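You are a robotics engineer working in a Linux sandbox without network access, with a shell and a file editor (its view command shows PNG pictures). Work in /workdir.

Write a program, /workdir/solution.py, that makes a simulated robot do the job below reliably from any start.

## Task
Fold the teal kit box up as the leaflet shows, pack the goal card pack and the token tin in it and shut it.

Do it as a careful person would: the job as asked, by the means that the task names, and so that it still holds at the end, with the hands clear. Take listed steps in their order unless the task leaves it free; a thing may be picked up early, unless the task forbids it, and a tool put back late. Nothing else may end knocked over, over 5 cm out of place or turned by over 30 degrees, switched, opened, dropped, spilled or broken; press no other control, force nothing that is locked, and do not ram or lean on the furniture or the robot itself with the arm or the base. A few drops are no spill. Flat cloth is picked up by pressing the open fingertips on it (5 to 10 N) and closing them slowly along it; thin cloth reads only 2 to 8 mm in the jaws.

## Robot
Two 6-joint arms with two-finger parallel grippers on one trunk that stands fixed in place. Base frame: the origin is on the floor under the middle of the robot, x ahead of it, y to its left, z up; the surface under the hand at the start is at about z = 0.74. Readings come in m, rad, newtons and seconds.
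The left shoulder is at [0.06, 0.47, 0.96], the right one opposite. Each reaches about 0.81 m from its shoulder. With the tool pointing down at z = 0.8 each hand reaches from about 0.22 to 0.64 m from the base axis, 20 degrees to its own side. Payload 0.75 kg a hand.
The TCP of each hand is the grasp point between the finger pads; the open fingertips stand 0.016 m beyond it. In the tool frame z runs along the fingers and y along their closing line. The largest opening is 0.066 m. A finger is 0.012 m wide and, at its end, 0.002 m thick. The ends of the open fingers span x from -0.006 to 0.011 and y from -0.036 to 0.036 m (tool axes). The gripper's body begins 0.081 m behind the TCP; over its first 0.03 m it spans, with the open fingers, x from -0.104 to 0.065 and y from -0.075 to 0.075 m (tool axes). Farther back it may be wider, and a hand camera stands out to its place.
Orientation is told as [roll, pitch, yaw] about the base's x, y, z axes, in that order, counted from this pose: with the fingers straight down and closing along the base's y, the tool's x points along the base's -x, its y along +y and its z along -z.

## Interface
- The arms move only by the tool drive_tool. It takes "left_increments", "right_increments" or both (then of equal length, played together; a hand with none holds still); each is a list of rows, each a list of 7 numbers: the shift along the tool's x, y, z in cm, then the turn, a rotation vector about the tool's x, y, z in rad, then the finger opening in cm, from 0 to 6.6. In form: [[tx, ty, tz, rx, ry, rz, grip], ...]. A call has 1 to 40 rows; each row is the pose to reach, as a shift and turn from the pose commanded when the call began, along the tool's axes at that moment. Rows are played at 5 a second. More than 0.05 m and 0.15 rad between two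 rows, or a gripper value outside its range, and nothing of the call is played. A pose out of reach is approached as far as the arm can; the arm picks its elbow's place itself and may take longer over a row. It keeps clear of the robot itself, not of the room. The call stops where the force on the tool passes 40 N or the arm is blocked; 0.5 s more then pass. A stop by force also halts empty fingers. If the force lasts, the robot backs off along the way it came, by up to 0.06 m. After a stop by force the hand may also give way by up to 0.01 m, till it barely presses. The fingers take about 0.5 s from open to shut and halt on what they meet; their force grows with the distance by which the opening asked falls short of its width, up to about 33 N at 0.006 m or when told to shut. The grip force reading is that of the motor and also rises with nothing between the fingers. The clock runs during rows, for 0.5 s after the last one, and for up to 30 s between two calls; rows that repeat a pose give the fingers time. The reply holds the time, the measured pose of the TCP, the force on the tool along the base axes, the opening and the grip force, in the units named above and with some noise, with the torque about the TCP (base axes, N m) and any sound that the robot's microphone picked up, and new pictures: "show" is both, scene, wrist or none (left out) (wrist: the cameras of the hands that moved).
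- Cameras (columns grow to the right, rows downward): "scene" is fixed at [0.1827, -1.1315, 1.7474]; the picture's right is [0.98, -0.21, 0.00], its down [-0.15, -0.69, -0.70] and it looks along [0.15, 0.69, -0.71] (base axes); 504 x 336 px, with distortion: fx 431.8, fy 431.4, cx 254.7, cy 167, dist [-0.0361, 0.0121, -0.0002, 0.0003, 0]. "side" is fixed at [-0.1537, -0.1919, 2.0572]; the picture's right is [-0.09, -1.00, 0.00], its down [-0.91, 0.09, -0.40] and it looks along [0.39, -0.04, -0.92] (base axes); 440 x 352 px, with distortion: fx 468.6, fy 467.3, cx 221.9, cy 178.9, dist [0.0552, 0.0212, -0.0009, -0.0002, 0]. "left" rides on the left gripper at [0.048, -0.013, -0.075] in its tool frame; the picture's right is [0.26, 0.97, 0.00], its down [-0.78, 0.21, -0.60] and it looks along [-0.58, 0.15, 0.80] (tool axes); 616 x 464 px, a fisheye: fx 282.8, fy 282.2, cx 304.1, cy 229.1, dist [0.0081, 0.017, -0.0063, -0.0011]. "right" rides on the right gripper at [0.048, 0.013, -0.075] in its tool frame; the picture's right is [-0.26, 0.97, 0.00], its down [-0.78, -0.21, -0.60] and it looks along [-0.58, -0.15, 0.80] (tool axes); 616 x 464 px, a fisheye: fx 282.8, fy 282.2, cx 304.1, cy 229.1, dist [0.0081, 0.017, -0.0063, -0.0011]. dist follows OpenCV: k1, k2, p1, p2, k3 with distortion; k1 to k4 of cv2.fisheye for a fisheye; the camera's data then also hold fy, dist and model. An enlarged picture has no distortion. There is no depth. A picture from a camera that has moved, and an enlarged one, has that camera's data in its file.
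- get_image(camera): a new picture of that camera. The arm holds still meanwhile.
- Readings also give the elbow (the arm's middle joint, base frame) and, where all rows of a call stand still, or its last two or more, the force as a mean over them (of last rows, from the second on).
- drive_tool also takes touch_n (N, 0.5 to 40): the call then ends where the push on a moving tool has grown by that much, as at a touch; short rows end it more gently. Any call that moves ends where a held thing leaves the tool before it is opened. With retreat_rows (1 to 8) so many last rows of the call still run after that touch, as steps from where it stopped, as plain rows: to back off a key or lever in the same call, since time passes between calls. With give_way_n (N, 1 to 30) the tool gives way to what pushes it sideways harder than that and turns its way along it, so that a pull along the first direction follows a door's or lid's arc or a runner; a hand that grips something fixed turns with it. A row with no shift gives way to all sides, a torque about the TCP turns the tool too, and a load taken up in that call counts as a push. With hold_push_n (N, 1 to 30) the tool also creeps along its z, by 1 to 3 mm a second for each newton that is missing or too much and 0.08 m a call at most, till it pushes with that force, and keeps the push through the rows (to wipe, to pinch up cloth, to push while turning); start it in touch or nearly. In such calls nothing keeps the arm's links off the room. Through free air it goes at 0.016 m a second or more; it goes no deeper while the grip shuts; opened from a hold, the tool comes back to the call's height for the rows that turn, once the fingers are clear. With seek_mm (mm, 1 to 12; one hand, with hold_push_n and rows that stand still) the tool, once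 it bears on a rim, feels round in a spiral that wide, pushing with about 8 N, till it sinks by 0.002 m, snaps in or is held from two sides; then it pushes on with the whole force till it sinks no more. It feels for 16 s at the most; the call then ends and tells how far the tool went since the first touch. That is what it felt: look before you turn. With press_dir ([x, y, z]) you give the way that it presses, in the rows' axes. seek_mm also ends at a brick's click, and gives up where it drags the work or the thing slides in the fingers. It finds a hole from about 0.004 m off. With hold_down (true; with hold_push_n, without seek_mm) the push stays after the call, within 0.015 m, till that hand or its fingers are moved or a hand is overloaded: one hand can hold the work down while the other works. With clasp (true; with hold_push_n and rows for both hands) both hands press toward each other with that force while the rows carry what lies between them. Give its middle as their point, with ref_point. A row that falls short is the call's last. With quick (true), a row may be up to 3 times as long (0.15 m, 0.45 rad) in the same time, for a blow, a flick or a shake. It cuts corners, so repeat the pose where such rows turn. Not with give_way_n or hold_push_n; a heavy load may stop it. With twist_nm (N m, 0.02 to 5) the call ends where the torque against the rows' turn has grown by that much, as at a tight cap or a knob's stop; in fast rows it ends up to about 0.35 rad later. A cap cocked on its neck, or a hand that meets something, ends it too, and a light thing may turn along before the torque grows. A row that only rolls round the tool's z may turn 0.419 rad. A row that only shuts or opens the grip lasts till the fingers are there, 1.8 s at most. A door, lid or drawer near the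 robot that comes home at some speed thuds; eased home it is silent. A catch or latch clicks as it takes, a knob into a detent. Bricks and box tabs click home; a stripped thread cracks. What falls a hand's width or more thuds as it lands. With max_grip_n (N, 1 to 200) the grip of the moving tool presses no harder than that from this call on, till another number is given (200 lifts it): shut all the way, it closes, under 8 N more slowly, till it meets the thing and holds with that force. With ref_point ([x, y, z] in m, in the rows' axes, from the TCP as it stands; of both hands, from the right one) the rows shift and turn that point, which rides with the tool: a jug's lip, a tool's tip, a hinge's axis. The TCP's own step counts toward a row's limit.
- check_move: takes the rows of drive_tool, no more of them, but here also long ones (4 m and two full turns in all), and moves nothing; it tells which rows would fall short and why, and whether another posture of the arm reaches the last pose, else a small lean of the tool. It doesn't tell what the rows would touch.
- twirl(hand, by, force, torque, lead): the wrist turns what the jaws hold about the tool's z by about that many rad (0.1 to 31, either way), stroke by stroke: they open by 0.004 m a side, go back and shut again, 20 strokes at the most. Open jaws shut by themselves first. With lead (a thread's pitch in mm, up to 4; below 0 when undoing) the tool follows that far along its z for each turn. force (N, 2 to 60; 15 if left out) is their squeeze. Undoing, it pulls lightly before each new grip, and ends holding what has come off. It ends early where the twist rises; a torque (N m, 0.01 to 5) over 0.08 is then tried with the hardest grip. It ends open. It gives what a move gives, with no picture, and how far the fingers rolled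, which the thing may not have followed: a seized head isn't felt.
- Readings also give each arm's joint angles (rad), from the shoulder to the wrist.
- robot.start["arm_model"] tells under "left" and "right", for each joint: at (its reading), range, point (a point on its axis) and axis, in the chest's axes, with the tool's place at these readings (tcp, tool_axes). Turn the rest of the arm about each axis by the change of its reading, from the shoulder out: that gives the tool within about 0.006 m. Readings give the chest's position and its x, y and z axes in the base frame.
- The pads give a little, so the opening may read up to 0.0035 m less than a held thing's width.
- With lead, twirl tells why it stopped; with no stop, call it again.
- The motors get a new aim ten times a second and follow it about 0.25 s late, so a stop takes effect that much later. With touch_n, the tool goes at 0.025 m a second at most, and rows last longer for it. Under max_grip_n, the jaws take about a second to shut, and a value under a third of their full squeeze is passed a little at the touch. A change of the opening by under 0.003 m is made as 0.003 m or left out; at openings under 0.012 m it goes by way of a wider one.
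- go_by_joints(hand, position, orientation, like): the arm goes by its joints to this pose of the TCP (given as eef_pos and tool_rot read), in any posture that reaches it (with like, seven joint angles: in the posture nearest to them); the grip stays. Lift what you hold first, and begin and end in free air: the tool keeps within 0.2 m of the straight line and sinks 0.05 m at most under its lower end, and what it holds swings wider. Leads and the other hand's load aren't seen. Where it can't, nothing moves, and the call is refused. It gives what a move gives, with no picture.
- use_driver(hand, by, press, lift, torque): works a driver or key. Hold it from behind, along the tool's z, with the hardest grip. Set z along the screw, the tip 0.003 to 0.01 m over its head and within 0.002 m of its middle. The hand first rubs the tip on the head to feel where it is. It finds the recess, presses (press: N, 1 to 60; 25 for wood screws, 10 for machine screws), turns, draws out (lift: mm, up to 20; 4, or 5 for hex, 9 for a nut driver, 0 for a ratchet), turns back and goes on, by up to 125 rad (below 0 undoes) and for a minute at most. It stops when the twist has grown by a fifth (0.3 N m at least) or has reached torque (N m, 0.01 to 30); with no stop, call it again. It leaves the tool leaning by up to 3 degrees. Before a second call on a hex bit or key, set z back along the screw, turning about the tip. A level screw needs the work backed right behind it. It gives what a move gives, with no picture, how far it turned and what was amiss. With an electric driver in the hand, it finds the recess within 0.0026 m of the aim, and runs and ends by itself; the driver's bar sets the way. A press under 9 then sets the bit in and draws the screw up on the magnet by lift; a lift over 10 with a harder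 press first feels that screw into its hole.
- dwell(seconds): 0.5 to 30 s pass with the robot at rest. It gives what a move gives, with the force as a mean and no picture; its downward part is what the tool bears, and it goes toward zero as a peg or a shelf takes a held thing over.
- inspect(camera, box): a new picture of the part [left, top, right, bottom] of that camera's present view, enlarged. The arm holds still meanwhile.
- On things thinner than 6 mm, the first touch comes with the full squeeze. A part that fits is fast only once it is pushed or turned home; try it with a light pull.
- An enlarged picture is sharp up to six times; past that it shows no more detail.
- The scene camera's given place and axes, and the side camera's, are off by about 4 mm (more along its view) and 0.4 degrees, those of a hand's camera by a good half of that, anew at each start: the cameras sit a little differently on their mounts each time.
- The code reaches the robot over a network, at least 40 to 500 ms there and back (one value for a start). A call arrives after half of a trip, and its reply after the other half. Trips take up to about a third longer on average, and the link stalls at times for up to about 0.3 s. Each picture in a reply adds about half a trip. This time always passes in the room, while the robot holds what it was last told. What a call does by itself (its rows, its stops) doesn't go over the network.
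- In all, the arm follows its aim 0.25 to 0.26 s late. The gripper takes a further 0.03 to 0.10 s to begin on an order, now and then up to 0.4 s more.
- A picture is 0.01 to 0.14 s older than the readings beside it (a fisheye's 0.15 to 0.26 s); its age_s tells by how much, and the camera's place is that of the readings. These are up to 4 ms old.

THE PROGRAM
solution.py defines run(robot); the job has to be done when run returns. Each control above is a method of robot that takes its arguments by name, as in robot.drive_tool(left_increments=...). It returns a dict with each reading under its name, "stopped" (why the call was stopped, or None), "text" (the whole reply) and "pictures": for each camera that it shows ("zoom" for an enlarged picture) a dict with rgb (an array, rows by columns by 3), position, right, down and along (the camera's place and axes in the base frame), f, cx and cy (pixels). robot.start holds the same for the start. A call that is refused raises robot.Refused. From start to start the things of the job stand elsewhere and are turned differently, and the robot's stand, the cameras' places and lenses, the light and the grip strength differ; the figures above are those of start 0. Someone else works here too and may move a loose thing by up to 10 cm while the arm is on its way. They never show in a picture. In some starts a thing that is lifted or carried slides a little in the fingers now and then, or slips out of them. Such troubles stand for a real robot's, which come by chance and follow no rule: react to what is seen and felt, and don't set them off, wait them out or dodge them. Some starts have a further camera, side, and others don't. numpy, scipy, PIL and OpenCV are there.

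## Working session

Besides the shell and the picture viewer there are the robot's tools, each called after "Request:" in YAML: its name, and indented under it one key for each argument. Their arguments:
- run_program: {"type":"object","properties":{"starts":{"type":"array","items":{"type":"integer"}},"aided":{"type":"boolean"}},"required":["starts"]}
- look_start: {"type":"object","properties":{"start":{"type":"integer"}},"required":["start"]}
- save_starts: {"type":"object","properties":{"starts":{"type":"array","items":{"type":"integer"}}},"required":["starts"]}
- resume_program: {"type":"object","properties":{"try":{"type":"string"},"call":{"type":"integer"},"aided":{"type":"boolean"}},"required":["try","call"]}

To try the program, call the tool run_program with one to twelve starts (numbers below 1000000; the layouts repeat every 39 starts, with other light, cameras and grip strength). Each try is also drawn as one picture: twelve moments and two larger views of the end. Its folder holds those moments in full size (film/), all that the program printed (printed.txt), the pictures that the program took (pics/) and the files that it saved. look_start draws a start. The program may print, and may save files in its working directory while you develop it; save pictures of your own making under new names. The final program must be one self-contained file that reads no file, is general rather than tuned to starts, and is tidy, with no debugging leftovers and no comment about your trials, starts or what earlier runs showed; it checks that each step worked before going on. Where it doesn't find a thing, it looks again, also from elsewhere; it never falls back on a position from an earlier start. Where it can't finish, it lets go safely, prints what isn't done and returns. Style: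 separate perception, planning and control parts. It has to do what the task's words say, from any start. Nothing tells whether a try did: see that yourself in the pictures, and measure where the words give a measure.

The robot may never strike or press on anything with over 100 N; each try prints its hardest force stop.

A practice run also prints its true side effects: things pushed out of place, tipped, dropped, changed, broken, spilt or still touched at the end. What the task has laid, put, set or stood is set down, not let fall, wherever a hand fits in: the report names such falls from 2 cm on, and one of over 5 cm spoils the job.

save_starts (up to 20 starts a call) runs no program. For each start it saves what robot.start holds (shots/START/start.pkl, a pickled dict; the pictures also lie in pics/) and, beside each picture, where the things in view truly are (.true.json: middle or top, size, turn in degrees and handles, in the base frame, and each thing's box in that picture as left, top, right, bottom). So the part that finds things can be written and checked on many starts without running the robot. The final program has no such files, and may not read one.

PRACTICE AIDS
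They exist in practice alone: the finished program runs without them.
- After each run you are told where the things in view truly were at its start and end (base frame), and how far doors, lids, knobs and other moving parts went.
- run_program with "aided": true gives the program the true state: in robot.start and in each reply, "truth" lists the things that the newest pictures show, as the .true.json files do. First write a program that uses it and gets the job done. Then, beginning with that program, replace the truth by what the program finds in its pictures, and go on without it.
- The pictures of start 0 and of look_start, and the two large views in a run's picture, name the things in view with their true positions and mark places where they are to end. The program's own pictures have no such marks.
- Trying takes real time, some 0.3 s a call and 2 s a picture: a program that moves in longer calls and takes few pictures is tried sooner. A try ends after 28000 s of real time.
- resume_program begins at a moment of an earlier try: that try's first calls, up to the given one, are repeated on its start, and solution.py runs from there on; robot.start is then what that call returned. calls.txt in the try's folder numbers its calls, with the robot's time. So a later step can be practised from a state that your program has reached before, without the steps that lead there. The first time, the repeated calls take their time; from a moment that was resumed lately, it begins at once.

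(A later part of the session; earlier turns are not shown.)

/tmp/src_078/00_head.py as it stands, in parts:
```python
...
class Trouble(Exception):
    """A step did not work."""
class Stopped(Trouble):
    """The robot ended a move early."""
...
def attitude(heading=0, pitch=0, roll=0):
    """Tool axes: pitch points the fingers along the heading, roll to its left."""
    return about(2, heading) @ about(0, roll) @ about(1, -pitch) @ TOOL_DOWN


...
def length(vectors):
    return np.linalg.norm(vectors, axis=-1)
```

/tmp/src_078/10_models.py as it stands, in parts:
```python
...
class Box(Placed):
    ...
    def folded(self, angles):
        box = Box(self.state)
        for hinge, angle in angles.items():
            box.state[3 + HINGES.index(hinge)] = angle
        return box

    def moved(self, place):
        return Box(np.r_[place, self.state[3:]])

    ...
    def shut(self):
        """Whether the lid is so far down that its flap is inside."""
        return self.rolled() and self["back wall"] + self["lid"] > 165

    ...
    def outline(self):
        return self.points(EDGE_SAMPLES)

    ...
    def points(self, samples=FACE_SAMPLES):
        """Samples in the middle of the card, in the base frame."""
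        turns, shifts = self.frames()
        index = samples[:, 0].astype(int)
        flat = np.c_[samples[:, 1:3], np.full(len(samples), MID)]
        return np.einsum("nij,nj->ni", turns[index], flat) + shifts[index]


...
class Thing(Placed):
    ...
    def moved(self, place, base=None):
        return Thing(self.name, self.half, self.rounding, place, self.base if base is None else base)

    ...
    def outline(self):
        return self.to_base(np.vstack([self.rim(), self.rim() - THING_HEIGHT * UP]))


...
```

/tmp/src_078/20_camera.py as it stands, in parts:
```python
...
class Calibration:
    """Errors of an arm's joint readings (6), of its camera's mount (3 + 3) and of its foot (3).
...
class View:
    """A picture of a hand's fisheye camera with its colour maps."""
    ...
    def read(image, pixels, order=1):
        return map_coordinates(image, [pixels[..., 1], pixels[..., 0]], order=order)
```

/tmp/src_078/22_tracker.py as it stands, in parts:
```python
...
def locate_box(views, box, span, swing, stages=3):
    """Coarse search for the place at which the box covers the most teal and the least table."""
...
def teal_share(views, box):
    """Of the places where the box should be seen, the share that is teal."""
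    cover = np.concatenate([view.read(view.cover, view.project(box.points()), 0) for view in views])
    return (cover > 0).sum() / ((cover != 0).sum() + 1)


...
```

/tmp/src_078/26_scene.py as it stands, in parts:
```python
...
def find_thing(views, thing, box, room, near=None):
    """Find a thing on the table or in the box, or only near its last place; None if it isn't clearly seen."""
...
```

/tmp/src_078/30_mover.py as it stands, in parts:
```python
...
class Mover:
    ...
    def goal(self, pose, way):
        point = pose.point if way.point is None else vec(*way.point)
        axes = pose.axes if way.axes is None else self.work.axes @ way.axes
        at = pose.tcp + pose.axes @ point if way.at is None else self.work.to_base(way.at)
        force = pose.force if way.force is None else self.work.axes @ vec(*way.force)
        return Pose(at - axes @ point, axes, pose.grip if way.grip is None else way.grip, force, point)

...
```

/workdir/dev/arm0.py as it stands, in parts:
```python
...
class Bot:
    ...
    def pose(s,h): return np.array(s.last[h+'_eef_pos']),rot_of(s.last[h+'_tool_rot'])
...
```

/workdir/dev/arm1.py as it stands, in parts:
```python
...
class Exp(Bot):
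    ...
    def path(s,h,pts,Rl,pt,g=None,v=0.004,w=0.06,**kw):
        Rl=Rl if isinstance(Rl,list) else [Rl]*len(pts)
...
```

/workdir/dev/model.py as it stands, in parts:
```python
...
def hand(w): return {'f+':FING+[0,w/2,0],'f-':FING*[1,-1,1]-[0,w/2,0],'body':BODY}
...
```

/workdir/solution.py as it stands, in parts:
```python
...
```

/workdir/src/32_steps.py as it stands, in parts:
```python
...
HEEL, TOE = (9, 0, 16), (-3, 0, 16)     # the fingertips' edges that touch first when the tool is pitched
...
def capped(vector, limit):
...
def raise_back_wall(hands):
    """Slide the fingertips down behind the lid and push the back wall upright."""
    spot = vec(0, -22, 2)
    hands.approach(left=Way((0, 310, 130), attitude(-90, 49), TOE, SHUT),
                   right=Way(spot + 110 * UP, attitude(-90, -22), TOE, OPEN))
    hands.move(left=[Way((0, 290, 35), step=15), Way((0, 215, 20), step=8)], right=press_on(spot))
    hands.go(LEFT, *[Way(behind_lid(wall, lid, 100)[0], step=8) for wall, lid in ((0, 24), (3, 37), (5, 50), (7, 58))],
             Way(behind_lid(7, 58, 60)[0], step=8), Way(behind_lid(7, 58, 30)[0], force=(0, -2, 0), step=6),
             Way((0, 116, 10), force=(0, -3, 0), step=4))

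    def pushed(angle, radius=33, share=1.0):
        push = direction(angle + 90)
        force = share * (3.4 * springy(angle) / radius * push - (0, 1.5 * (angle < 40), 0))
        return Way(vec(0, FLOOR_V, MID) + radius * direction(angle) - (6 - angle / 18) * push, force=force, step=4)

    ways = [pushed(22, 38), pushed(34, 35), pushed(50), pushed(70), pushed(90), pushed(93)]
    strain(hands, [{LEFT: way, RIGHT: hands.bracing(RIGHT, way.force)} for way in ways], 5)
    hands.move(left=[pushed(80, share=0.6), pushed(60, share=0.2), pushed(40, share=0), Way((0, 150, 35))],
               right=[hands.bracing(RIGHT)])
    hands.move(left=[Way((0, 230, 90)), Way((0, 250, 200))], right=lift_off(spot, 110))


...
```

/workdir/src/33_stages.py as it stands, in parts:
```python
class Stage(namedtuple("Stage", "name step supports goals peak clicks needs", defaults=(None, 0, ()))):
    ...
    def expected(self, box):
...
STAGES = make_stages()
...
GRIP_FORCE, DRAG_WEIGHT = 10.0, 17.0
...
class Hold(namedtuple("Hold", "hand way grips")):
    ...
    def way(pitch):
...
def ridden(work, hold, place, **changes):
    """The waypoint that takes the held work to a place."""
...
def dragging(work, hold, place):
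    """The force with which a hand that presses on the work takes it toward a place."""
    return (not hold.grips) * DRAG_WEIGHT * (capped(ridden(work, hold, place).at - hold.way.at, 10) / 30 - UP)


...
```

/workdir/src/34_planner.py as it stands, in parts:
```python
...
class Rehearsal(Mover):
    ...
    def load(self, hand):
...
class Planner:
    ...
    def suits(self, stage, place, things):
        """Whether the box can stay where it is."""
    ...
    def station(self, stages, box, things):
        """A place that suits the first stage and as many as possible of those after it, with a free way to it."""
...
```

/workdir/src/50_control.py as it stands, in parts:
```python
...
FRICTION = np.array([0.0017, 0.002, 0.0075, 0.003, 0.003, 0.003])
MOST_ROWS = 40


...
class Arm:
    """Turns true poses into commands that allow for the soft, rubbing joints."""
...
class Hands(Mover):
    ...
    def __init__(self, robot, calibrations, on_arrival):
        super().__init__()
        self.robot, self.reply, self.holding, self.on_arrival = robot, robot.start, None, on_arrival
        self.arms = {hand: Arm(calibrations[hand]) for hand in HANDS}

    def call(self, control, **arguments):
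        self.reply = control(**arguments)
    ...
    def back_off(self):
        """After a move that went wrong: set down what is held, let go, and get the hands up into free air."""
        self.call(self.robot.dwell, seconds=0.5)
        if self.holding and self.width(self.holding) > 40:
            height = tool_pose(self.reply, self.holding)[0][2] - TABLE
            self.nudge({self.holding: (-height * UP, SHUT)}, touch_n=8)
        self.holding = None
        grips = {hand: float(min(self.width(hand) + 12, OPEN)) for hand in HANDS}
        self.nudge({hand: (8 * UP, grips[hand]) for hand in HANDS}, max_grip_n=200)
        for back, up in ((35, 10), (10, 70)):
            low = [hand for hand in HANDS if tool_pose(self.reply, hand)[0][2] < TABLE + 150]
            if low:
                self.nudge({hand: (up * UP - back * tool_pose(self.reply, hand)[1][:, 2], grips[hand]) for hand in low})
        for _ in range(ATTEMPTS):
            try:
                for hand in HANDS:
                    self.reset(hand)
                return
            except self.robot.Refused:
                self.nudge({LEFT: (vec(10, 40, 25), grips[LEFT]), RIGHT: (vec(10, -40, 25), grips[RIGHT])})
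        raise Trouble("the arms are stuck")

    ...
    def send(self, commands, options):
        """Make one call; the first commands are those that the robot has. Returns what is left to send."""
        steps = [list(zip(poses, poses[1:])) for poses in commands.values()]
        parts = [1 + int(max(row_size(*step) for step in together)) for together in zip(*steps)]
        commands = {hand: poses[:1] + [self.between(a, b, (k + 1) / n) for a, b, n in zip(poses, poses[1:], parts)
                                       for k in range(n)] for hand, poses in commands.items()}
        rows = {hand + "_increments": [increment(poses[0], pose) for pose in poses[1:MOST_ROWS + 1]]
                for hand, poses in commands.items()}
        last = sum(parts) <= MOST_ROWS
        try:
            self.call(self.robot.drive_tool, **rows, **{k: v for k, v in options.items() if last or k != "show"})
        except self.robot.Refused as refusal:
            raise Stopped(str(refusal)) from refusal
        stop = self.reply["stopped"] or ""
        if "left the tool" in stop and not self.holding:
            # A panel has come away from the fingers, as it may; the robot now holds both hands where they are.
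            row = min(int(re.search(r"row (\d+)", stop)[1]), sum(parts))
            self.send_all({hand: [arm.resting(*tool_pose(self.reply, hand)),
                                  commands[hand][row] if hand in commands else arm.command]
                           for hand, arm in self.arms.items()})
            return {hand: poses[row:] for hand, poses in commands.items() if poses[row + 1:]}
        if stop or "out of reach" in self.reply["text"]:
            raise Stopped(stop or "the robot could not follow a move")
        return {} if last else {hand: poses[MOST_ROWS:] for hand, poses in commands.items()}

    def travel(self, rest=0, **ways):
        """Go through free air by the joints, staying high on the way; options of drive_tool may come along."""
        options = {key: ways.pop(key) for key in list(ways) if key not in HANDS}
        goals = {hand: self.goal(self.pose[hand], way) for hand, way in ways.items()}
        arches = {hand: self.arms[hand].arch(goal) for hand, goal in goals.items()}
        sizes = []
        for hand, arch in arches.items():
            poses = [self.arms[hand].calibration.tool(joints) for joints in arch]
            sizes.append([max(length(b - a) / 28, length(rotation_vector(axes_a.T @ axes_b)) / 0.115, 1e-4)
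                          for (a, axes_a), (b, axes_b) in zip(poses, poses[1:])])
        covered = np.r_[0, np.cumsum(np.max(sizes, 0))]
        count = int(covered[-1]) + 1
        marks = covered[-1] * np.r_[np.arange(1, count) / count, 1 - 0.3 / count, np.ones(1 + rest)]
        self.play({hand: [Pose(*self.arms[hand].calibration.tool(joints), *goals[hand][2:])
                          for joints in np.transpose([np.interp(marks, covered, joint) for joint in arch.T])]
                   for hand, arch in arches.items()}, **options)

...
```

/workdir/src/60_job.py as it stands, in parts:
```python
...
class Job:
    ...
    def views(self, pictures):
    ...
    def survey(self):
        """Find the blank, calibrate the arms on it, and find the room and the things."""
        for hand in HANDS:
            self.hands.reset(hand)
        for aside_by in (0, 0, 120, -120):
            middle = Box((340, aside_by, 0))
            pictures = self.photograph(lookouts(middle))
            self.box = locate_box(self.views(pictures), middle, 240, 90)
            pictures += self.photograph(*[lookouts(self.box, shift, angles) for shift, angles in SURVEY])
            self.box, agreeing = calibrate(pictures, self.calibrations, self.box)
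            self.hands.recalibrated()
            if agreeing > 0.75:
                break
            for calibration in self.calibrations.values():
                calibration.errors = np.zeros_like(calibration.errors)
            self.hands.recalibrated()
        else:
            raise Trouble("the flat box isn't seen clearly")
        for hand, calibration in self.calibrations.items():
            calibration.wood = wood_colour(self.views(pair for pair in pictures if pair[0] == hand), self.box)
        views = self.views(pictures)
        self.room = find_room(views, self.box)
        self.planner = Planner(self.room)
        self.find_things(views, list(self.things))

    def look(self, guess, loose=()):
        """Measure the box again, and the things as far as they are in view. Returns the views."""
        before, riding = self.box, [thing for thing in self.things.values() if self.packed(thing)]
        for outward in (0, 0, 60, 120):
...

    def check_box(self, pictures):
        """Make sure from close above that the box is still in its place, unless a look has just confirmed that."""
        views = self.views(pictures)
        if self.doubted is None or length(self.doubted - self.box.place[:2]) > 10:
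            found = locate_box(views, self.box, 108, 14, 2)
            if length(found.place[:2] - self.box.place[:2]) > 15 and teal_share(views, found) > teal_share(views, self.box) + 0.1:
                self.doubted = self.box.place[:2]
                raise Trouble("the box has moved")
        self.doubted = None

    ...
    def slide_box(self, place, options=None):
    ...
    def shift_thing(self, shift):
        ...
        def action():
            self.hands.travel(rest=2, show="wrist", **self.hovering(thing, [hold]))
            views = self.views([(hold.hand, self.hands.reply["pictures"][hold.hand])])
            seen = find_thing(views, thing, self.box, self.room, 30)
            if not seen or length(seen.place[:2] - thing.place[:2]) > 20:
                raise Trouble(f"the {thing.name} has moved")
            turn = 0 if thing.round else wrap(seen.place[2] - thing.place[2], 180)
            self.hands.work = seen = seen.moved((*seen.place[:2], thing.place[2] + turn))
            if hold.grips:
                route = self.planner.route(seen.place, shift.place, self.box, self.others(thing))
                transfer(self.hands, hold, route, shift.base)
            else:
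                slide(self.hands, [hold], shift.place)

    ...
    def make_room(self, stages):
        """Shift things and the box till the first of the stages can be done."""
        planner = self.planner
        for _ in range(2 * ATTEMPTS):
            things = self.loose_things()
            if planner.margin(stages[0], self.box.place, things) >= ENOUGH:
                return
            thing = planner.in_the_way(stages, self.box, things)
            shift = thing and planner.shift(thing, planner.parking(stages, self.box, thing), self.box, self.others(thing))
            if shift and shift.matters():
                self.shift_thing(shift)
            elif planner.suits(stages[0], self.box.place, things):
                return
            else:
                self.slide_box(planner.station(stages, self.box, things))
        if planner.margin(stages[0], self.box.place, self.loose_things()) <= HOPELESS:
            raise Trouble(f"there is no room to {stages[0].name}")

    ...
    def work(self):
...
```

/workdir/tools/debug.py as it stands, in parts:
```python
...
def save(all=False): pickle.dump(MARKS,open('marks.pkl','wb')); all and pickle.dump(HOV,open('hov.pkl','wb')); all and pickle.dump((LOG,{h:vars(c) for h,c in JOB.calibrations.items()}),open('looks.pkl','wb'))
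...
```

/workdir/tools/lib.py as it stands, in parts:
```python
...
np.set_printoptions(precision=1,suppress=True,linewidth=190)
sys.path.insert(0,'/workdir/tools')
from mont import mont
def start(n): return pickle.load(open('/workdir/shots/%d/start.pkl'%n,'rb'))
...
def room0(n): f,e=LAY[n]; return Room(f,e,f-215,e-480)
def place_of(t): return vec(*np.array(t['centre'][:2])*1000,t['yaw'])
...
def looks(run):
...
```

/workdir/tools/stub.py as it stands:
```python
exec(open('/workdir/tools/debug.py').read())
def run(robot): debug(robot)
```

```bash
cd /workdir; for s in 6 7 11; do grep -v " see " runs/082_start$s/out.txt | cut -c1-140; done; grep -h -E "slide" runs/082_start{6,11}/trace.txt | cut -c1-100
```

```text
33 room 702 176 486 -298 box 333 -173 25 (328 -173 25 z0 t0) (628 -112 33) (592 69 0)
  goal card pack right press p35 (628 -112 213)>(580 -180 210) m4
   now (577 -182 31) own (217 -111 0) true (571 -179 -149) z0
none goal card pack 0
  token tin left press p35 (592 68 0)>(520 100 0) m5
   now (509 98 0) own (274 172 0) true (502 100 -52) z0
  token tin left grip p40 (509 98 210)>(580 60 210) m11
   now (583 58 0) own (324 104 0) true (575 61 -51) z0
DONE
t 115 wall 118 cpu 13 calls 38
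36 room 698 182 492 -304 box 390 -99 33 (387 -99 33 z0 t0) (631 -66 11) (550 46 0)
  goal card pack right press p35 (631 -66 11)>(580 -40 30) m-21
   now (566 -30 33) own (184 -38 0) true (564 -31 -147) z0
  goal card pack left grip p50 (566 -30 213)>(640 60 210) m-21
   now (642 54 29) own (294 -10 0) true (640 54 -150) z0
  token tin left press p35 (549 46 0)>(520 120 0) m5
   now (519 131 0) own (235 121 0) true (517 131 110) z0
  token tin left grip p40 (519 131 180)>(540 60 180) m9
Trying again: the token tin has moved
   now (519 131 0) own (235 121 0) true (517 131 110) z0
DONE
t 138 wall 128 cpu 14 calls 47
32 room 698 234 476 -268 box 348 -55 26 (345 -57 25 z0 t0) (599 -94 -1) (570 56 0)
  goal card pack right press p35 (599 -94 -1)>(560 -160 0) m4
   now (559 -165 -1) own (142 -190 0) true (555 -169 -2) z0
none goal card pack 0
  token tin left press p35 (570 53 300)>(540 -20 300) m5
   now (539 -23 0) own (186 -54 0) true (536 -26 -147) z0
  token tin left grip p40 (539 -23 210)>(540 60 210) m10
   now (542 56 0) own (223 16 0) true (539 54 -147) z0
DONE
t 113 wall 117 cpu 14 calls 39
13 49.6 slide r(0 0 18)e(0 3 1)f(0 0 -17)w29 F(-12 1 21)g0
14 52.7 slide r(78 34 18)e(7 0 1)f(5 2 -17)w29 F(-9 -3 12)g0
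15 53.9 slide r(78 34 18)e(7 0 1)f(4 2 -17)w29 F(-4 -2 12)g0
16 54.9 slide r(78 34 18)e(7 0 1)f(2 2 -17)w29 F(-4 -3 10)g0
17 55.9 slide r(78 34 18)e(7 0 1)f(1 3 -17)w29 F(1 -4 10)g0
18 58.5 slide r(78 34 93)e(0 1 2)f(0 0 0)w29 F(1 0 -5)g0
22 72.0 slide l(0 0 18)e(0 1 -2)f(0 0 -17)w29 F(4 0 18)g0
23 74.9 slide l(-69 32 18)e(-14 -3 -1)f(-5 2 -17)w29 F(8 -7 11)g0
24 75.9 slide l(-69 32 18)e(-14 -3 -1)f(-4 2 -17)w29 F(2 -2 11)g0
25 76.9 slide l(-69 32 18)e(-14 -3 -1)f(-2 1 -17)w29 F(3 -3 13)g0
26 77.9 slide l(-69 32 18)e(-14 -3 -1)f(-1 0 -17)w29 F(-2 2 11)g0
27 80.5 slide l(-69 32 93)e(1 -2 2)f(0 0 0)w29 F(0 -1 -5)g0
13 47.2 slide r(0 0 18)e(0 -2 0)f(0 0 -17)w29 F(1 -2 19)g0
14 50.0 slide r(-38 -67 18)e(-5 -7 -1)f(-3 -5 -17)w29 F(7 8 10)g0
15 51.0 slide r(-38 -67 18)e(-5 -8 -1)f(-2 -4 -17)w29 F(1 4 11)g0
16 52.0 slide r(-38 -67 18)e(-5 -7 -1)f(0 -3 -17)w29 F(1 5 11)g0
17 53.0 slide r(-38 -67 18)e(-5 -7 -1)f(1 -2 -17)w29 F(-2 2 9)g0
18 55.6 slide r(-38 -67 93)e(2 -1 1)f(0 0 0)w30 F(1 1 -5)g0
22 69.0 slide l(0 0 18)e(0 0 -1)f(0 0 -17)w30 F(4 1 16)g0
23 71.9 slide l(51 -60 18)e(2 -15 -2)f(4 -4 -17)w30 F(-11 2 17)g0
24 72.8 slide l(51 -60 18)e(2 -15 -2)f(4 -3 -17)w30 F(-13 -1 19)g0
25 73.8 slide l(51 -60 18)e(3 -15 -2)f(5 -1 -17)w30 F(3 2 18)g0
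26 74.8 slide l(51 -60 18)e(3 -15 -2)f(4 0 -17)w30 F(3 1 16)g0
27 77.6 slide l(51 -60 93)e(2 -3 2)f(0 0 0)w30 F(2 1 -5)g0
```

```bash
cd /workdir; cat src/26_scene.py | sed -n '/^def thing_mask/,$p;/^def find_thing/,$p' | head -70; grep -n "action" runs/082_start7/trace.txt | tail -2; ls runs/082_start7/pics | tail -14 | grep png
```

```text
def find_thing(views, thing, box, room, near=None):
    """Find a thing on the table or in the box, or only near its last place; None if it isn't clearly seen."""
    maps = [thing_colour(view, thing) for view in views]
    if near:
        xs, ys = (np.arange(-near, near + 1, 3.0) + c for c in thing.place[:2])
    else:
        xs, ys = np.arange(170, room.far, 3.0), np.arange(-560, room.end, 3.0)
    place = vec(*spot_thing(views, maps, thing, xs, ys), 0)
    on_box = thing.moved(place, 0).distance(box.points()).min() < -1
    thing = thing.moved(place, CARD * on_box)
    for step, reach, turn, count, width in ((6, 6, 15, 6, 6), (2, 3, 4, 3, 4), (0.7, 3, 1.3, 3, 3)):
        shifts = np.arange(-reach, reach + 1) * step
        turns = [0] if thing.round else np.arange(-count, count + 1) * turn
        places = place + np.array(list(product(shifts, shifts, turns)))
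        steps, weights = np.sum([rim_agreement(view, like, thing, places, width, box)
                                 for view, like in zip(views, maps)], 0)
        best = (steps - 0.4 * weights).argmax()
        place = places[best]
    return thing.moved(place) if steps[best] > 0.55 * weights[best] and weights[best] > 28 else None
28:30 99.0 action l(-22 0 93)e(0 0 -2)f(0 0 0)w64 F(0 0 2)g0 r(-239 -366 215)e(-1 1 1)f(0 0 0)w66 F(6 4 -1)g0
37:39 122.0 action l(0 -24 86)e(1 -1 -2)f(0 0 0)w65 F(-2 1 3)g0 r(209 451 215)e(1 -1 1)f(0 0 0)w66 F(-5 -4 0)g0
054_right.png
055_left.png
055_right.png
064_left.png
064_right.png
065_left.png
065_right.png
```

```bash
cd /workdir; ls runs/082_start7/pics | grep png | tr '\n' ' '; grep -n "" runs/082_start7/calls.txt | sed -n 36,41p; sed -n '1,/^def find_thing/p' src/26_scene.py | sed -n '/^def thing_colour/,$p'
```

```text
000_left.png 000_right.png 000_scene.png 000_side.png 003_left.png 003_right.png 005_left.png 005_right.png 006_left.png 006_right.png 008_left.png 008_right.png 009_left.png 009_right.png 011_left.png 011_right.png 012_left.png 012_right.png 014_left.png 014_right.png 015_left.png 015_right.png 017_left.png 017_right.png 027_left.png 027_right.png 028_left.png 028_right.png 030_left.png 030_right.png 040_left.png 040_right.png 042_left.png 042_right.png 043_left.png 043_right.png 053_left.png 053_right.png 054_left.png 054_right.png 055_left.png 055_right.png 064_left.png 064_right.png 065_left.png 065_right.png 36:36 111.3 s drive_tool
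37:37 114.5 s drive_tool
38:38 116.5 s drive_tool
39:39 122.0 s drive_tool
40:40 123.3 s dwell
41:41 124.7 s drive_tool
def thing_colour(view, thing):
    """How much each pixel looks like the tin's yellow top or the orange pack, from 0 to 1."""
    red, green, blue = np.moveaxis((view.rgb + 1) / view.wood, -1, 0)
    if thing.round:
        like = np.minimum((0.86 - blue / green) / 0.16, (green / red - 0.9) / 0.08)
        like = np.minimum(like, (1.6 - green / red) / 0.15)
    else:
        like = (0.9 - green / red) / 0.16
    like = np.clip(np.minimum(like, (view.rgb[..., 0] - 35) / 20), 0, 1).astype(np.float32)
    return cv2.morphologyEx(like, cv2.MORPH_CLOSE, np.ones((7, 7), np.uint8))


def spot_thing(views, maps, thing, xs, ys):
    """The place in a region at which the pictures show the most of the thing's colour."""
    points = plane(xs, ys, thing.base + THING_HEIGHT)
    pixels = [view.project(points) for view in views]
    seen = sum(view.read(view.known, p) for view, p in zip(views, pixels))
    colour = sum(view.read(view.known * like, p) for view, like, p in zip(views, maps, pixels))
    share = cv2.GaussianBlur(colour, (0, 0), 4) / (cv2.GaussianBlur(seen, (0, 0), 4) + 0.25)
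    return points.reshape(-1, 3)[share.argmax(), :2]


def rim_agreement(view, like, thing, places, width, box):
    """For each place, the sum of the colour steps across the thing's outline, and the weight of what is in view."""
    inner, outer = (thing.rim(inset + 3 * thing.round) for inset in (width, -width))
    facing = outer - inner if thing.round else np.sign(inner) * (np.abs(inner / (*(thing.half - width), np.inf)) > 0.999)
    inner, outer, facing = (points @ about(2, -places[:, 2]) for points in (inner, outer, facing))
    shift = np.c_[places[:, :2], np.full(len(places), TABLE)][:, None]
    if not thing.round:
        shift = shift - THING_HEIGHT * UP * (((view.place - inner - shift) * facing).sum(-1, keepdims=True) > 0)
    inner, outer = inner + shift, outer + shift
    middle = inner[len(inner) // 2]
    clear = ~hidden(middle, -1, view.place, *box.frames())
    inner, outer = view.project(inner), view.project(outer)
    weight = view.read(view.known, inner) * view.read(view.known, outer) * clear
    return (weight * (view.read(like, inner) - view.read(like, outer))).sum(1), weight.sum(1)


def find_thing(views, thing, box, room, near=None):
```

```bash
cd /workdir; python3 - <<'E'
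from PIL import Image
import glob,re
fs=['runs/082_start7/pics/055_left.png','runs/082_start7/pics/030_left.png']
ims=[Image.open(f).convert('RGB') for f in fs]
o=Image.new('RGB',(616*2,464))
for k,i in enumerate(ims): o.paste(i,(616*k,0))
o.save('view/a.png')
E
cat src/20_camera.py | sed -n '/^class View/,$p'
```

```text
class View:
    """A picture of a hand's fisheye camera with its colour maps."""

    def __init__(self, picture, calibration):
        self.hand, self.wood = calibration.hand, calibration.wood
        self.joints = calibration.joints(picture)
        self.place, self.axes = calibration.camera(self.joints)
        self.focal = vec(picture["f"], picture["fy"])
        self.centre = vec(picture["cx"], picture["cy"])
        self.distortion = picture["dist"]
        self.rgb = rgb = cv2.GaussianBlur(np.asarray(picture["rgb"], np.float32), (0, 0), 0.7)
        self.contrast = (rgb[..., 1] + rgb[..., 2]) / 2 - rgb[..., 0]
        self.teal = self.contrast / (rgb.mean(-1) + 12)
        self.known = self.unobstructed(calibration)
        self.cover = self.known * np.where(self.teal > 0.25, 1, -2)

    def unobstructed(self, calibration):
        """1 where neither the camera's own open fingers nor other dark robot parts are in the way."""
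        light = self.rgb.max(-1)
        dark = (light < 0.55 * np.median(light[:len(light) // 2])) & (self.teal < 0.25)
        blocked = cv2.morphologyEx(dark.astype(np.uint8), cv2.MORPH_OPEN, np.ones((9, 9), np.uint8))
        place, axes = calibration.mount[0] + calibration.errors[6:9], calibration.mount[1]
        for finger in fingers(OPEN):
            ribs = np.linspace(finger[:4], finger[4:] + (finger[4:] - finger[:4]) * 0.3, 12).reshape(-1, 3)
            hull = cv2.convexHull(self.pixels((ribs - place) @ axes).astype(np.int32))
            cv2.fillConvexPoly(blocked, hull, 1)
            cv2.polylines(blocked, [hull], True, 1, 12)
        return 1 - cv2.dilate(blocked, np.ones((7, 7), np.uint8)).astype(np.float32)

    def pixels(self, points):
        """Pixels of points that are given in the camera's own axes."""
        radius = np.hypot(points[..., 0], points[..., 1]) + 1e-9
        angle = np.arctan2(radius, points[..., 2])
        bent = angle * np.polyval([*self.distortion[::-1], 1], np.minimum(angle, 1.4) ** 2)
        return points[..., :2] * (bent / radius)[..., None] * self.focal + self.centre

    def project(self, points):
        return self.pixels((points - self.place) @ self.axes)

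    @staticmethod
    def read(image, pixels, order=1):
        return map_coordinates(image, [pixels[..., 1], pixels[..., 0]], order=order)
```

View /workdir/view/a.png

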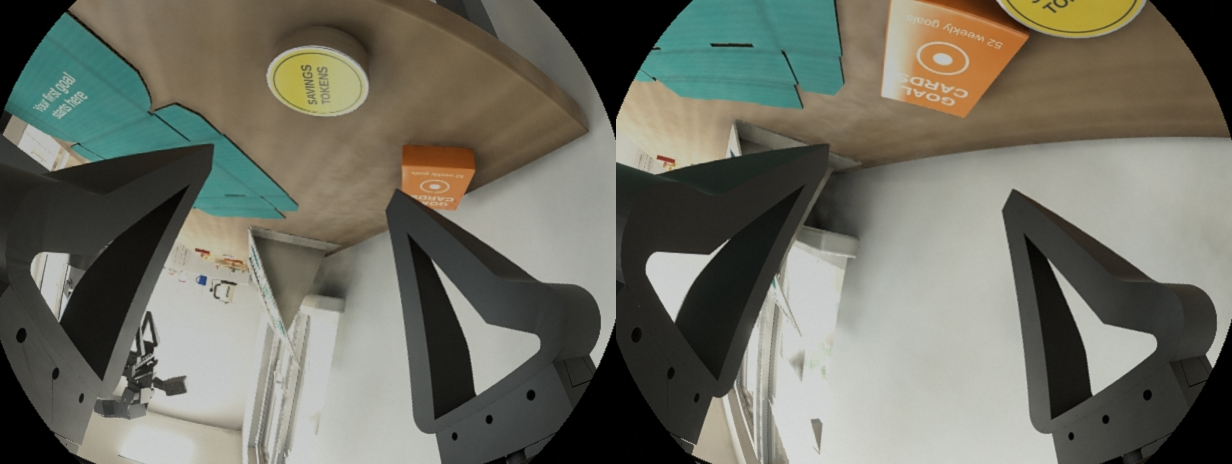

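```bash
cd /workdir; sed -n '/^def looks/,/^def /p' tools/lib.py; cat runs/082_start7/pics/055_left.json | cut -c1-400; cat > tools/things.py <<'E'
"""find_thing on logged looks and on hover pictures"""
exec(open('/workdir/tools/lib.py').read())
import glob,json
from PIL import Image
I=lambda a:' '.join('%d'%round(x) for x in a)
_new=thing_colour
def old(view, thing):
    red, green, blue = np.moveaxis((view.rgb + 1) / view.wood, -1, 0)
    if thing.round:
        like = np.minimum((0.86 - blue / green) / 0.16, (green / red - 0.9) / 0.08)
        like = np.minimum(like, (1.6 - green / red) / 0.15)
    else:
        like = (0.9 - green / red) / 0.16
    like = np.clip(np.minimum(like, (view.rgb[..., 0] - 35) / 20), 0, 1).astype(np.float32)
    return cv2.morphologyEx(like, cv2.MORPH_CLOSE, np.ones((7, 7), np.uint8))
for run in sys.argv[1:]:
    LOG,cal=pickle.load(open('/workdir/runs/%s/looks.pkl'%run,'rb')); n=int(run.split('start')[1]); st=start(n)
    C={h:Calibration(h,st) for h in HANDS}
    for h in HANDS: vars(C[h]).update(cal[h])
    room=room0(n); res={'old':[], 'new':[]}
    for e in LOG[::3]:
        if 'teal kit box' not in e['T']: continue
        V=[View(p,C[h]) for h,p in e['pics']]; box=Box(e['guess']).moved(place_of(e['T']['teal kit box']))
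        if box.shut(): continue
        for th in (TIN,):
            if th.name not in e['T']: continue
            tp=place_of(e['T'][th.name])
            for k,f in(('old',old),('new',_new)):
                thing_colour=f; r=find_thing(V,th.moved(tp,0),box,room); res[k].append('-' if r is None else '%d'%length(r.place[:2]-tp[:2]))
    print(run); [print('  ',k,' '.join(v)) for k,v in res.items()]
E
python3 - <<'E'
import sys; sys.path.insert(0,'/workdir/tools'); from sub import sub
sub('src/26_scene.py','like = np.minimum((0.86 - blue / green) / 0.16, (green / red - 0.9) / 0.08)','like = np.minimum((0.22 + 0.64 * green / red - blue / green) / 0.16, (green / red - 0.9) / 0.08)')
E
(python3 tools/things.py 078_start3 078_start4 078_start5 078_start8 082_start6 > /tmp/a.txt 2>&1 &  python3 tools/things.py 078_start9 078_start10 078_start15 078_start16 082_start7 082_start11 > /tmp/b.txt 2>&1; wait); cat /tmp/a.txt /tmp/b.txt
```

```text
def looks(run):
    L,C=pickle.load(open((glob.glob('/workdir/runs/%s/looks.pkl'%run) or glob.glob('/workdir/runs/%s*/looks.pkl'%run))[0],'rb')); cal={}
    for h in C: cal[h]=Calibration.__new__(Calibration); vars(cal[h]).update(C[h])
    for l in L: l['views']=lambda l=l:[View(p,cal[h]) for h,p in l['pics']]; l['truebox']=Box(l['guess']).folded({h:a for h,a in l['true'].items() if a is not None}).moved(place_of(l['T']['teal kit box']))
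    return L
def crop(view,box,im,pad=12,size=420):
{"position": [0.5058, 0.2463, 0.8662], "right": [0.9647, 0.202, -0.1691], "down": [0.2083, -0.1925, 0.9589], "along": [0.1611, -0.9603, -0.2278], "f": 282.8, "cx": 304.1, "cy": 229.1, "fy": 282.2, "dist": [0.0081, 0.017, -0.0063, -0.0011], "model": "fisheye", "age_s": 0.185}
078_start3
   old 4 6 3 3 4 3 5 4 4 5 4 4 4 4 4 4 4
   new 4 5 3 3 4 2 4 4 4 5 4 4 4 4 4 4 4
078_start4
   old - 1 2 - - - - - - 2 2 - - 1
   new - 1 1 1 1 1 - 1 1 1 1 - 1 1
078_start5
   old 8 7 8 10 - 8 - 8 7 8 8 9 6
   new 8 7 8 10 - 8 - 8 7 8 8 9 7
078_start8
   old 3 3 1 - 3 2 2 - 2 4 1 2 1 2
   new 3 3 1 2 3 2 2 - 1 4 1 2 1 2
082_start6
   old 8
   new 8
078_start9
   old - 3 - - - -
   new - 3 - - - -
078_start10
   old - - 4 4 4 5 4 4 3 4 4
   new - - 4 4 4 5 4 5 3 4 3
078_start15
   old 5 6 - - - - 6 6 6 6 7 7
   new 5 6 - - - - 6 7 6 6 6 7
078_start16
   old 3 3 - - 3 3 - 4 3 3 4 - - 4 3 3
   new 3 4 - - 3 3 - 4 3 3 3 - - 4 3 2
082_start7
   old 3 3
   new 4 2
082_start11
   old 3
   new 3
```

```bash
cd /workdir; grep -h -o "out of reach.*" runs/0[4-8]*/out.txt | sed -E 's/[0-9]+(\.[0-9]+)?/N/g' | sort | uniq -c | sort -rn | head -8; python3 - <<'E'
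import sys; sys.path.insert(0,'/workdir/tools'); from sub import sub
sub('src/50_control.py','''        if stop or "out of reach" in self.reply["text"]:
            raise Stopped(stop or "the robot could not follow a move")
''','''        shortfalls = np.array(re.findall(r"short by ([\\d.]+) m and ([\\d.]+) rad", self.reply["text"]), float).reshape(-1, 2)
        if stop or (shortfalls > MOST_SHORT).any():
            raise Stopped(stop or "the robot could not follow a move")
        self.unsure |= "out of reach" in self.reply["text"]
''')
sub('src/50_control.py','MOST_ROWS = 40\n','MOST_ROWS, MOST_SHORT = 40, (0.012, 0.04)                      # of one call; m and rad\n')
sub('src/50_control.py','''        self.arms = {hand: Arm(calibrations[hand]) for hand in HANDS}
''','''        self.arms = {hand: Arm(calibrations[hand]) for hand in HANDS}
        self.unsure = False     # whether a row has fallen short, so that the robot's command isn't known exactly
''')
sub('src/50_control.py','''        self.holding = None
        grips =''','''        self.holding, self.unsure = None, False
        grips =''')
sub('src/50_control.py','''        options = {key: ways.pop(key) for key in list(ways) if key not in HANDS}
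        goals = {hand: self.goal(self.pose[hand], way) for hand, way in ways.items()}
''','''        if self.unsure:
            self.back_off()
        options = {key: ways.pop(key) for key in list(ways) if key not in HANDS}
        goals = {hand: self.goal(self.pose[hand], way) for hand, way in ways.items()}
''')
sub('src/33_stages.py','''    return (not hold.grips) * DRAG_WEIGHT * (capped(ridden(work, hold, place).at - hold.way.at, 10) / 30 - UP)''',
'''    friction = 0.33 if isinstance(work, Box) else 0.22
    return (not hold.grips) * DRAG_WEIGHT * (friction * capped((ridden(work, hold, place).at - hold.way.at) / 10, 1) - UP)''')
sub('src/60_job.py','''        views = self.views(pictures)
        if self.doubted is None or length(self.doubted - self.box.place[:2]) > 10:
            found = locate_box(views, self.box, 108, 14, 2)
            if length(found.place[:2] - self.box.place[:2]) > 15 and teal_share(views, found) > teal_share(views, self.box) + 0.1:
                self.doubted = self.box.place[:2]
                raise Trouble("the box has moved")
        self.doubted = None
''','''        views = self.views(pictures)
        found = locate_box(views, self.box, 108, 14, 2)
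        self.confirm(self.box, length(found.place[:2] - self.box.place[:2]) < 15
                     or teal_share(views, found) < teal_share(views, self.box) + 0.1)
''')
sub('src/60_job.py','''    def check_box(self, pictures):
        """Make sure from close above that the box is still in its place, unless a look has just confirmed that."""
''','''    def confirm(self, work, seen_in_place):
        """Break off if something isn't seen in its place, unless a look has just found it there after such a doubt."""
        doubted, self.doubted = self.doubted, None
        if not seen_in_place and (doubted is None or length(doubted - work.place[:2]) > 10):
            self.doubted = work.place[:2]
            raise Trouble(f"the {work.name} may have moved")

    def check_box(self, pictures):
        """Make sure from close above that the box is still in its place."""
''')
sub('src/60_job.py','''            if not seen or length(seen.place[:2] - thing.place[:2]) > 20:
                raise Trouble(f"the {thing.name} has moved")
''','''            in_place = seen and length(seen.place[:2] - thing.place[:2]) < 20
            self.confirm(thing, in_place)
            seen = seen if in_place else thing
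''')
sub('src/60_job.py','''            elif planner.suits(stages[0], self.box.place, things):
                return
            else:
                self.slide_box(planner.station(stages, self.box, things))
''','''                continue
            place = planner.station(stages, self.box, things)
            if planner.suits(stages[0], self.box.place, things) or (np.abs(place - self.box.place) < (4, 4, 2)).all():
                break
            self.slide_box(place)
''')
E
python3 - <<'E'
# clearance of the new back wall holder at the end of the push
exec(open('/workdir/tools/lib.py').read()); sys.path.insert(0,'/workdir/dev'); import model
b=Box()
for st in STAGES[:12]: b=st.expected(b)
ax=attitude(-90,-22); X=np.vstack(list(model.hand(66).values()))@ax.T+vec(0,-22,TABLE+2)-ax@vec(*TOE)
for bw,lid in((43,29),(93,22),(93,30),(93,40)):
    bb=b.folded({'back wall':bw,'lid':lid}); P=np.vstack([bb.points(),bb.outline()])
    for nm,m in(('high',P[:,2]>TABLE+55),('low',(P[:,2]>TABLE+12)&(P[:,2]<TABLE+55))):
        d,j=cKDTree(P[m]).query(X); k=d.argmin(); print(bw,lid,nm,round(d[k]),(X[k]-(0,0,TABLE)).round(),end=' | ')
    print()
E
python3 tools/clear.py 0 1 2 12
```

```text
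      7 out of reach, approached as far as the arm can: row N (row N: the arm would meet the robot's body; short by N m and N rad)
      2 out of reach, approached as far as the arm can: row N (row N: the arm is stretched; short by N m and N rad)
      1 out of reach, approached as far as the arm can: row N (row N: the arm would meet the robot's body; short by N m and N rad)", "left joints allow a turn about the tool's z of: [N, -N]", "right joints allow a turn about the tool's z of: [N, N]"]
      1 out of reach, approached as far as the arm can: row N (row N: the arm would meet the other arm; short by N m and N rad)
      1 out of reach, approached as far as the arm can: row N (row N: joint N at its end (N is at the shoulder); short by N m and N rad)
43 29 high 96 [-24.   9. 107.] | 43 29 low 4 [-38. -63.  48.] | 
93 22 high 27 [-13.   1. 128.] | 93 22 low 4 [-38. -63.  48.] | 
93 30 high 7 [ 33. -44. 154.] | 93 30 low 4 [-38. -63.  48.] | 
93 40 high 1 [-13.   7. 111.] | 93 40 low 4 [-38. -63.  48.] | 
1 raise the far side [306.  24. -18.] 42s {'r-table': (17, 2, 13)}
2 raise the near side [418.  24.  12.] 41s {'r-table': (17, 2, 13)}
12 raise the back wall [306. -88.   0.] 35s {'l-box': (0, 2, 20), 'l-table': (15, 2, 30)}
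```

```bash
cd /workdir; python3 - <<'E'
import sys; sys.path.insert(0,'/workdir/tools'); from sub import sub
sub('src/32_steps.py','spot = vec(0, -22, 2)','spot = vec(0, -18, 2)')
sub('src/32_steps.py','attitude(-90, -22), TOE, OPEN))','attitude(-90, -24), TOE, OPEN))')
E
cp tools/stub.py solution.py; python3 tools/flow.py 9 16 3
```

```text
9 [tl50 56 22][gl40 52 -6]> 0:m7> 1> 2>(sw2) 3:m2> 4> 5>(sw1) 6:m-2>(h-2) 7>>> 8:m-5> 9> 10 11> 12 pack>[gl40 46 6][gl0][tl50m-7 42 28][tl14] 14 21s
16 [gr14m-8 30 -32][tl50 54 -4]> 0> 1> 2> 3:m5> 4> 5> 6> 7>>> 8:m-2> 9> 10 11> 12 pack>[gr0][tl50m1 46 2][tl14] 14 9s
3 [gl40 60 6]> 0> 1> 2 3> 4 5> 6> 7>>> 8>(sw-2)(h1) 9> 10 11 12 pack>[gl40 46 -6][gr0][tl14] 14 9s
```

Request:
run_program:
  starts: [3,9,16,2,6,7,13,14,17,19]
  aided: true

```text
start 3: the program ran to its end; ended at 1236 s after 407 calls; force stops 0; side effects: none; picture: runs/083_start3/film.png
truly, at the start (base frame, m): teal kit box middle [0.329, 0.003, 0.741], turned -13.0 degrees; goal card pack middle [0.513, -0.021, 0.749], turned -144.0 degrees; teal kit box inside top [0.329, 0.005, 0.743], turned -13.0 degrees; token tin middle [0.527, 0.134, 0.749], turned -116.0 degrees; teal kit box lid middle [0.37, 0.18, 0.741], turned to 0.0 degrees (shut 90.0, open 0.0); teal kit box right front ear middle [0.41, -0.114, 0.741], turned to -0.0 degrees (shut 90.0, open 0.0); teal kit box back wall middle [0.35, 0.094, 0.741], turned to -0.0 degrees (shut 90.0, open 0.0); teal kit box right lid wing middle [0.464, 0.161, 0.741], turned to 0.0 degrees (shut 90.0, open 0.0); teal kit box wall top middle [0.302, -0.112, 0.741], turned to -0.0 degrees (shut 90.0, open 0.0); teal kit box lid flap middle [0.389, 0.261, 0.741], turned to 0.0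 degrees (shut 90.0, open 0.0); teal kit box inner wall middle [0.297, -0.136, 0.741], turned to 0.0 degrees (shut 90.0, open 0.0); teal kit box front wall middle [0.308, -0.088, 0.741], turned to -0.0 degrees (shut 90.0, open 0.0); teal kit box right back ear middle [0.452, 0.069, 0.741], turned to 0.0 degrees (shut 90.0, open 0.0); teal kit box left lid wing middle [0.277, 0.204, 0.741], turned to 0.0 degrees (shut 90.0, open 0.0); teal kit box right side middle [0.432, -0.021, 0.741], turned to 0.0 degrees (shut 90.0, open 0.0); teal kit box left back ear middle [0.247, 0.117, 0.741], turned to 0.0 degrees (shut 90.0, open 0.0)
truly, at the end (base frame, m): teal kit box middle [0.307, 0.038, 0.741], turned -1.0 degrees; goal card pack middle [0.331, 0.036, 0.752], turned 180.0 degrees; teal kit box inside top [0.307, 0.04, 0.743], turned -1.0 degrees; token tin middle [0.267, 0.039, 0.752], turned 153.0 degrees; teal kit box wall top middle [0.306, -0.03, 0.785], turned to 80.8 degrees (shut 90.0, open 0.0); teal kit box right front ear middle [0.363, -0.031, 0.763], turned to 89.5 degrees (shut 90.0, open 0.0); teal kit box front wall middle [0.306, -0.034, 0.763], turned to 89.4 degrees (shut 90.0, open 0.0); teal kit box inner wall middle [0.306, -0.026, 0.764], turned to 98.1 degrees (shut 90.0, open 0.0); teal kit box lid flap middle [0.306, -0.022, 0.761], turned to 84.2 degrees (shut 90.0, open 0.0); teal kit box right back ear middle [0.368, 0.106, 0.763], turned to 89.4 degrees (shut 90.0, open 0.0); teal kit box back wall middle [0.308, 0.111, 0.763], turned to 87.3 degrees (shut 90.0, open 0.0); teal kit box lid middle [0.307, 0.045, 0.781], turned to 95.4 degrees (shut 90.0, open 0.0); teal kit box left front ear middle [0.249, -0.029, 0.763], turned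 to 89.5 degrees (shut 90.0, open 0.0); teal kit box right lid wing middle [0.384, 0.042, 0.765], turned to 99.5 degrees (shut 90.0, open 0.0); teal kit box right side middle [0.391, 0.037, 0.763], turned to 89.7 degrees (shut 90.0, open 0.0); teal kit box left back ear middle [0.248, 0.108, 0.763], turned to 89.6 degrees (shut 90.0, open 0.0)
truly, parts that move: teal kit box lid turns from 90 (shut) to 0 (open) degrees: 0 at the start, 0 to 95.4 on the way, 95.4 at the end; teal kit box right front ear turns from 90 (shut) to 0 (open) degrees: -0 at the start, -19.3 to 149.2 on the way, 89.5 at the end; teal kit box back wall turns from 90 (shut) to 0 (open) degrees: -0 at the start, -2.5 to 91.3 on the way, 87.3 at the end; teal kit box right lid wing turns from 90 (shut) to 0 (open) degrees: 0 at the start, 0 to 172 on the way, 99.5 at the end; teal kit box wall top turns from 90 (shut) to 0 (open) degrees: -0 at the start, -0 to 81 on the way, 80.8 at the end; teal kit box lid flap turns from 90 (shut) to 0 (open) degrees: 0 at the start, 0 to 127.8 on the way, 84.2 at the end; teal kit box inner wall turns from 90 (shut) to 0 (open) degrees: 0 at the start, 0 to 130.1 on the way, 98.1 at the end; teal kit box front wall turns from 90 (shut) to 0 (open) degrees: -0 at the start, -3.2 to 90.7 on the way, 89.4 at the end

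start 9: the program ran to its end; ended at 941 s after 337 calls; force stops 1, the hardest at 40 N; side effects: none; picture: runs/083_start9/film.png
truly, at the start (base frame, m): teal kit box middle [0.279, 0.116, 0.741], turned 17.0 degrees; goal card pack middle [0.518, 0.02, 0.749], turned -123.0 degrees; teal kit box inside top [0.278, 0.118, 0.743], turned 17.0 degrees; token tin middle [0.437, 0.2, 0.749], turned -169.0 degrees; teal kit box inner wall middle [0.319, -0.02, 0.741], turned to -0.0 degrees (shut 90.0, open 0.0); teal kit box wall top middle [0.312, 0.003, 0.741], turned to -0.0 degrees (shut 90.0, open 0.0); teal kit box front wall middle [0.305, 0.027, 0.741], turned to -0.0 degrees (shut 90.0, open 0.0); teal kit box right front ear middle [0.407, 0.055, 0.741], turned to -0.0 degrees (shut 90.0, open 0.0); teal kit box left front ear middle [0.205, -0.005, 0.741], turned to -0.0 degrees (shut 90.0, open 0.0); teal kit box right side middle [0.38, 0.146, 0.741], turned to 0.0 degrees (shut 90.0, open 0.0); teal kit box left side middle [0.177, 0.086, 0.741], turned to 0.0 degrees (shut 90.0, open 0.0); teal kit box back wall middle [0.252, 0.206, 0.741], turned to -0.0 degrees (shut 90.0, open 0.0); teal kit box right back ear middle [0.353, 0.235, 0.741], turned to 0.0 degrees (shut 90.0, open 0.0); teal kit box right lid wing middle [0.318, 0.32, 0.741], turned to 0.0 degrees (shut 90.0, open 0.0); teal kit box left back ear middle [0.151, 0.175, 0.741], turned to 0.0 degrees (shut 90.0, open 0.0); teal kit box lid middle [0.227, 0.29, 0.741], turned to -0.0 degrees (shut 90.0, open 0.0)
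truly, at the end (base frame, m): teal kit box middle [0.388, 0.054, 0.75], turned -17.0 degrees; goal card pack middle [0.552, 0.063, 0.749], turned -89.0 degrees; teal kit box inside top [0.388, 0.056, 0.751], turned -17.0 degrees; token tin middle [0.523, 0.164, 0.749], turned -180.0 degrees; teal kit box inner wall middle [0.349, -0.05, 0.807], turned to 25.4 degrees (shut 90.0, open 0.0); teal kit box wall top middle [0.354, -0.042, 0.785], turned to -4.3 degrees (shut 90.0, open 0.0); teal kit box left lid wing middle [0.348, 0.255, 0.764], turned to 0.0 degrees (shut 90.0, open 0.0); teal kit box left front ear middle [0.296, 0.007, 0.774], turned to 81.3 degrees (shut 90.0, open 0.0); teal kit box front wall middle [0.361, -0.027, 0.766], turned to 50.6 degrees (shut 90.0, open 0.0); teal kit box left back ear middle [0.337, 0.143, 0.773], turned to 86.6 degrees (shut 90.0, open 0.0); teal kit box right front ear middle [0.427, -0.033, 0.786], turned to 83.7 degrees (shut 90.0, open 0.0); teal kit box lid flap middle [0.459, 0.299, 0.801], turned to 1.2 degrees (shut 90.0, open 0.0); teal kit box lid middle [0.438, 0.224, 0.772], turned to 20.9 degrees (shut 90.0, open 0.0); teal kit box left side middle [0.296, 0.083, 0.76], turned to 62.1 degrees (shut 90.0, open 0.0); teal kit box back wall middle [0.415, 0.143, 0.75], turned to -0.9 degrees (shut 90.0, open 0.0); teal kit box right side middle [0.473, 0.027, 0.779], turned to 68.0 degrees (shut 90.0, open 0.0)
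truly, parts that move: teal kit box inner wall turns from 90 (shut) to 0 (open) degrees: -0 at the start, -0 to 122.8 on the way, 25.4 at the end; teal kit box wall top turns from 90 (shut) to 0 (open) degrees: -0 at the start, -15.6 to 10.5 on the way, -4.3 at the end; teal kit box front wall turns from 90 (shut) to 0 (open) degrees: -0 at the start, -2.5 to 90.3 on the way, 50.6 at the end; teal kit box right front ear turns from 90 (shut) to 0 (open) degrees: -0 at the start, -21.5 to 153.7 on the way, 83.7 at the end; teal kit box left front ear turns from 90 (shut) to 0 (open) degrees: -0 at the start, -15.5 to 147.4 on the way, 81.3 at the end; teal kit box right side turns from 90 (shut) to 0 (open) degrees: 0 at the start, 0 to 145.6 on the way, 68 at the end; teal kit box left side turns from 90 (shut) to 0 (open) degrees: 0 at the start, 0 to 144 on the way, 62.1 at the end; teal kit box back wall turns from 90 (shut) to 0 (open) degrees: -0 at the start, -2.7 to 3.1 on the way, -0.9 at the end

start 16: the program ran to its end; ended at 1700 s after 549 calls; force stops 1, the hardest at 48 N; side effects: none; picture: runs/083_start16/film.png
truly, at the start (base frame, m): teal kit box middle [0.263, -0.002, 0.741], turned 32.0 degrees; goal card pack middle [0.485, 0.02, 0.749], turned -40.0 degrees; teal kit box inside top [0.263, -0.001, 0.743], turned 32.0 degrees; token tin middle [0.48, 0.189, 0.749], turned 50.0 degrees; teal kit box front wall middle [0.313, -0.081, 0.741], turned to -0.0 degrees (shut 90.0, open 0.0); teal kit box wall top middle [0.327, -0.102, 0.741], turned to -0.0 degrees (shut 90.0, open 0.0); teal kit box inner wall middle [0.34, -0.122, 0.741], turned to 0.0 degrees (shut 90.0, open 0.0); teal kit box right front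 ear middle [0.404, -0.026, 0.741], turned to -0.0 degrees (shut 90.0, open 0.0); teal kit box right side middle [0.353, 0.055, 0.741], turned to 0.0 degrees (shut 90.0, open 0.0); teal kit box left front ear middle [0.225, -0.139, 0.741], turned to -0.0 degrees (shut 90.0, open 0.0); teal kit box left side middle [0.174, -0.059, 0.741], turned to 0.0 degrees (shut 90.0, open 0.0); teal kit box back wall middle [0.213, 0.077, 0.741], turned to -0.0 degrees (shut 90.0, open 0.0); teal kit box right back ear middle [0.303, 0.133, 0.741], turned to 0.0 degrees (shut 90.0, open 0.0); teal kit box right lid wing middle [0.246, 0.205, 0.741], turned to 0.0 degrees (shut 90.0, open 0.0); box leaflet middle [0.477, -0.369, 0.873], turned -92.0 degrees; teal kit box lid middle [0.166, 0.151, 0.741], turned to -0.0 degrees (shut 90.0, open 0.0)
truly, at the end (base frame, m): teal kit box middle [0.303, 0.028, 0.741], turned 5.0 degrees; goal card pack middle [0.331, 0.034, 0.752], turned 5.0 degrees; teal kit box inside top [0.302, 0.029, 0.743], turned 5.0 degrees; token tin middle [0.265, 0.025, 0.752], turned 25.0 degrees; teal kit box wall top middle [0.309, -0.041, 0.785], turned to 79.4 degrees (shut 90.0, open 0.0); teal kit box front wall middle [0.309, -0.044, 0.763], turned to 89.4 degrees (shut 90.0, open 0.0); teal kit box inner wall middle [0.309, -0.037, 0.765], turned to 99.5 degrees (shut 90.0, open 0.0); teal kit box right front ear middle [0.366, -0.035, 0.763], turned to 89.5 degrees (shut 90.0, open 0.0); teal kit box lid flap middle [0.308, -0.032, 0.762], turned to 84.8 degrees (shut 90.0, open 0.0); teal kit box right back ear middle [0.356, 0.101, 0.763], turned to 89.3 degrees (shut 90.0, open 0.0); teal kit box lid middle [0.302, 0.035, 0.782], turned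 to 94.9 degrees (shut 90.0, open 0.0); teal kit box back wall middle [0.296, 0.1, 0.763], turned to 87.3 degrees (shut 90.0, open 0.0); teal kit box left front ear middle [0.252, -0.046, 0.763], turned to 89.5 degrees (shut 90.0, open 0.0); teal kit box right lid wing middle [0.379, 0.04, 0.766], turned to 99.7 degrees (shut 90.0, open 0.0); teal kit box right side middle [0.386, 0.035, 0.763], turned to 89.6 degrees (shut 90.0, open 0.0); teal kit box left back ear middle [0.237, 0.09, 0.763], turned to 89.5 degrees (shut 90.0, open 0.0)
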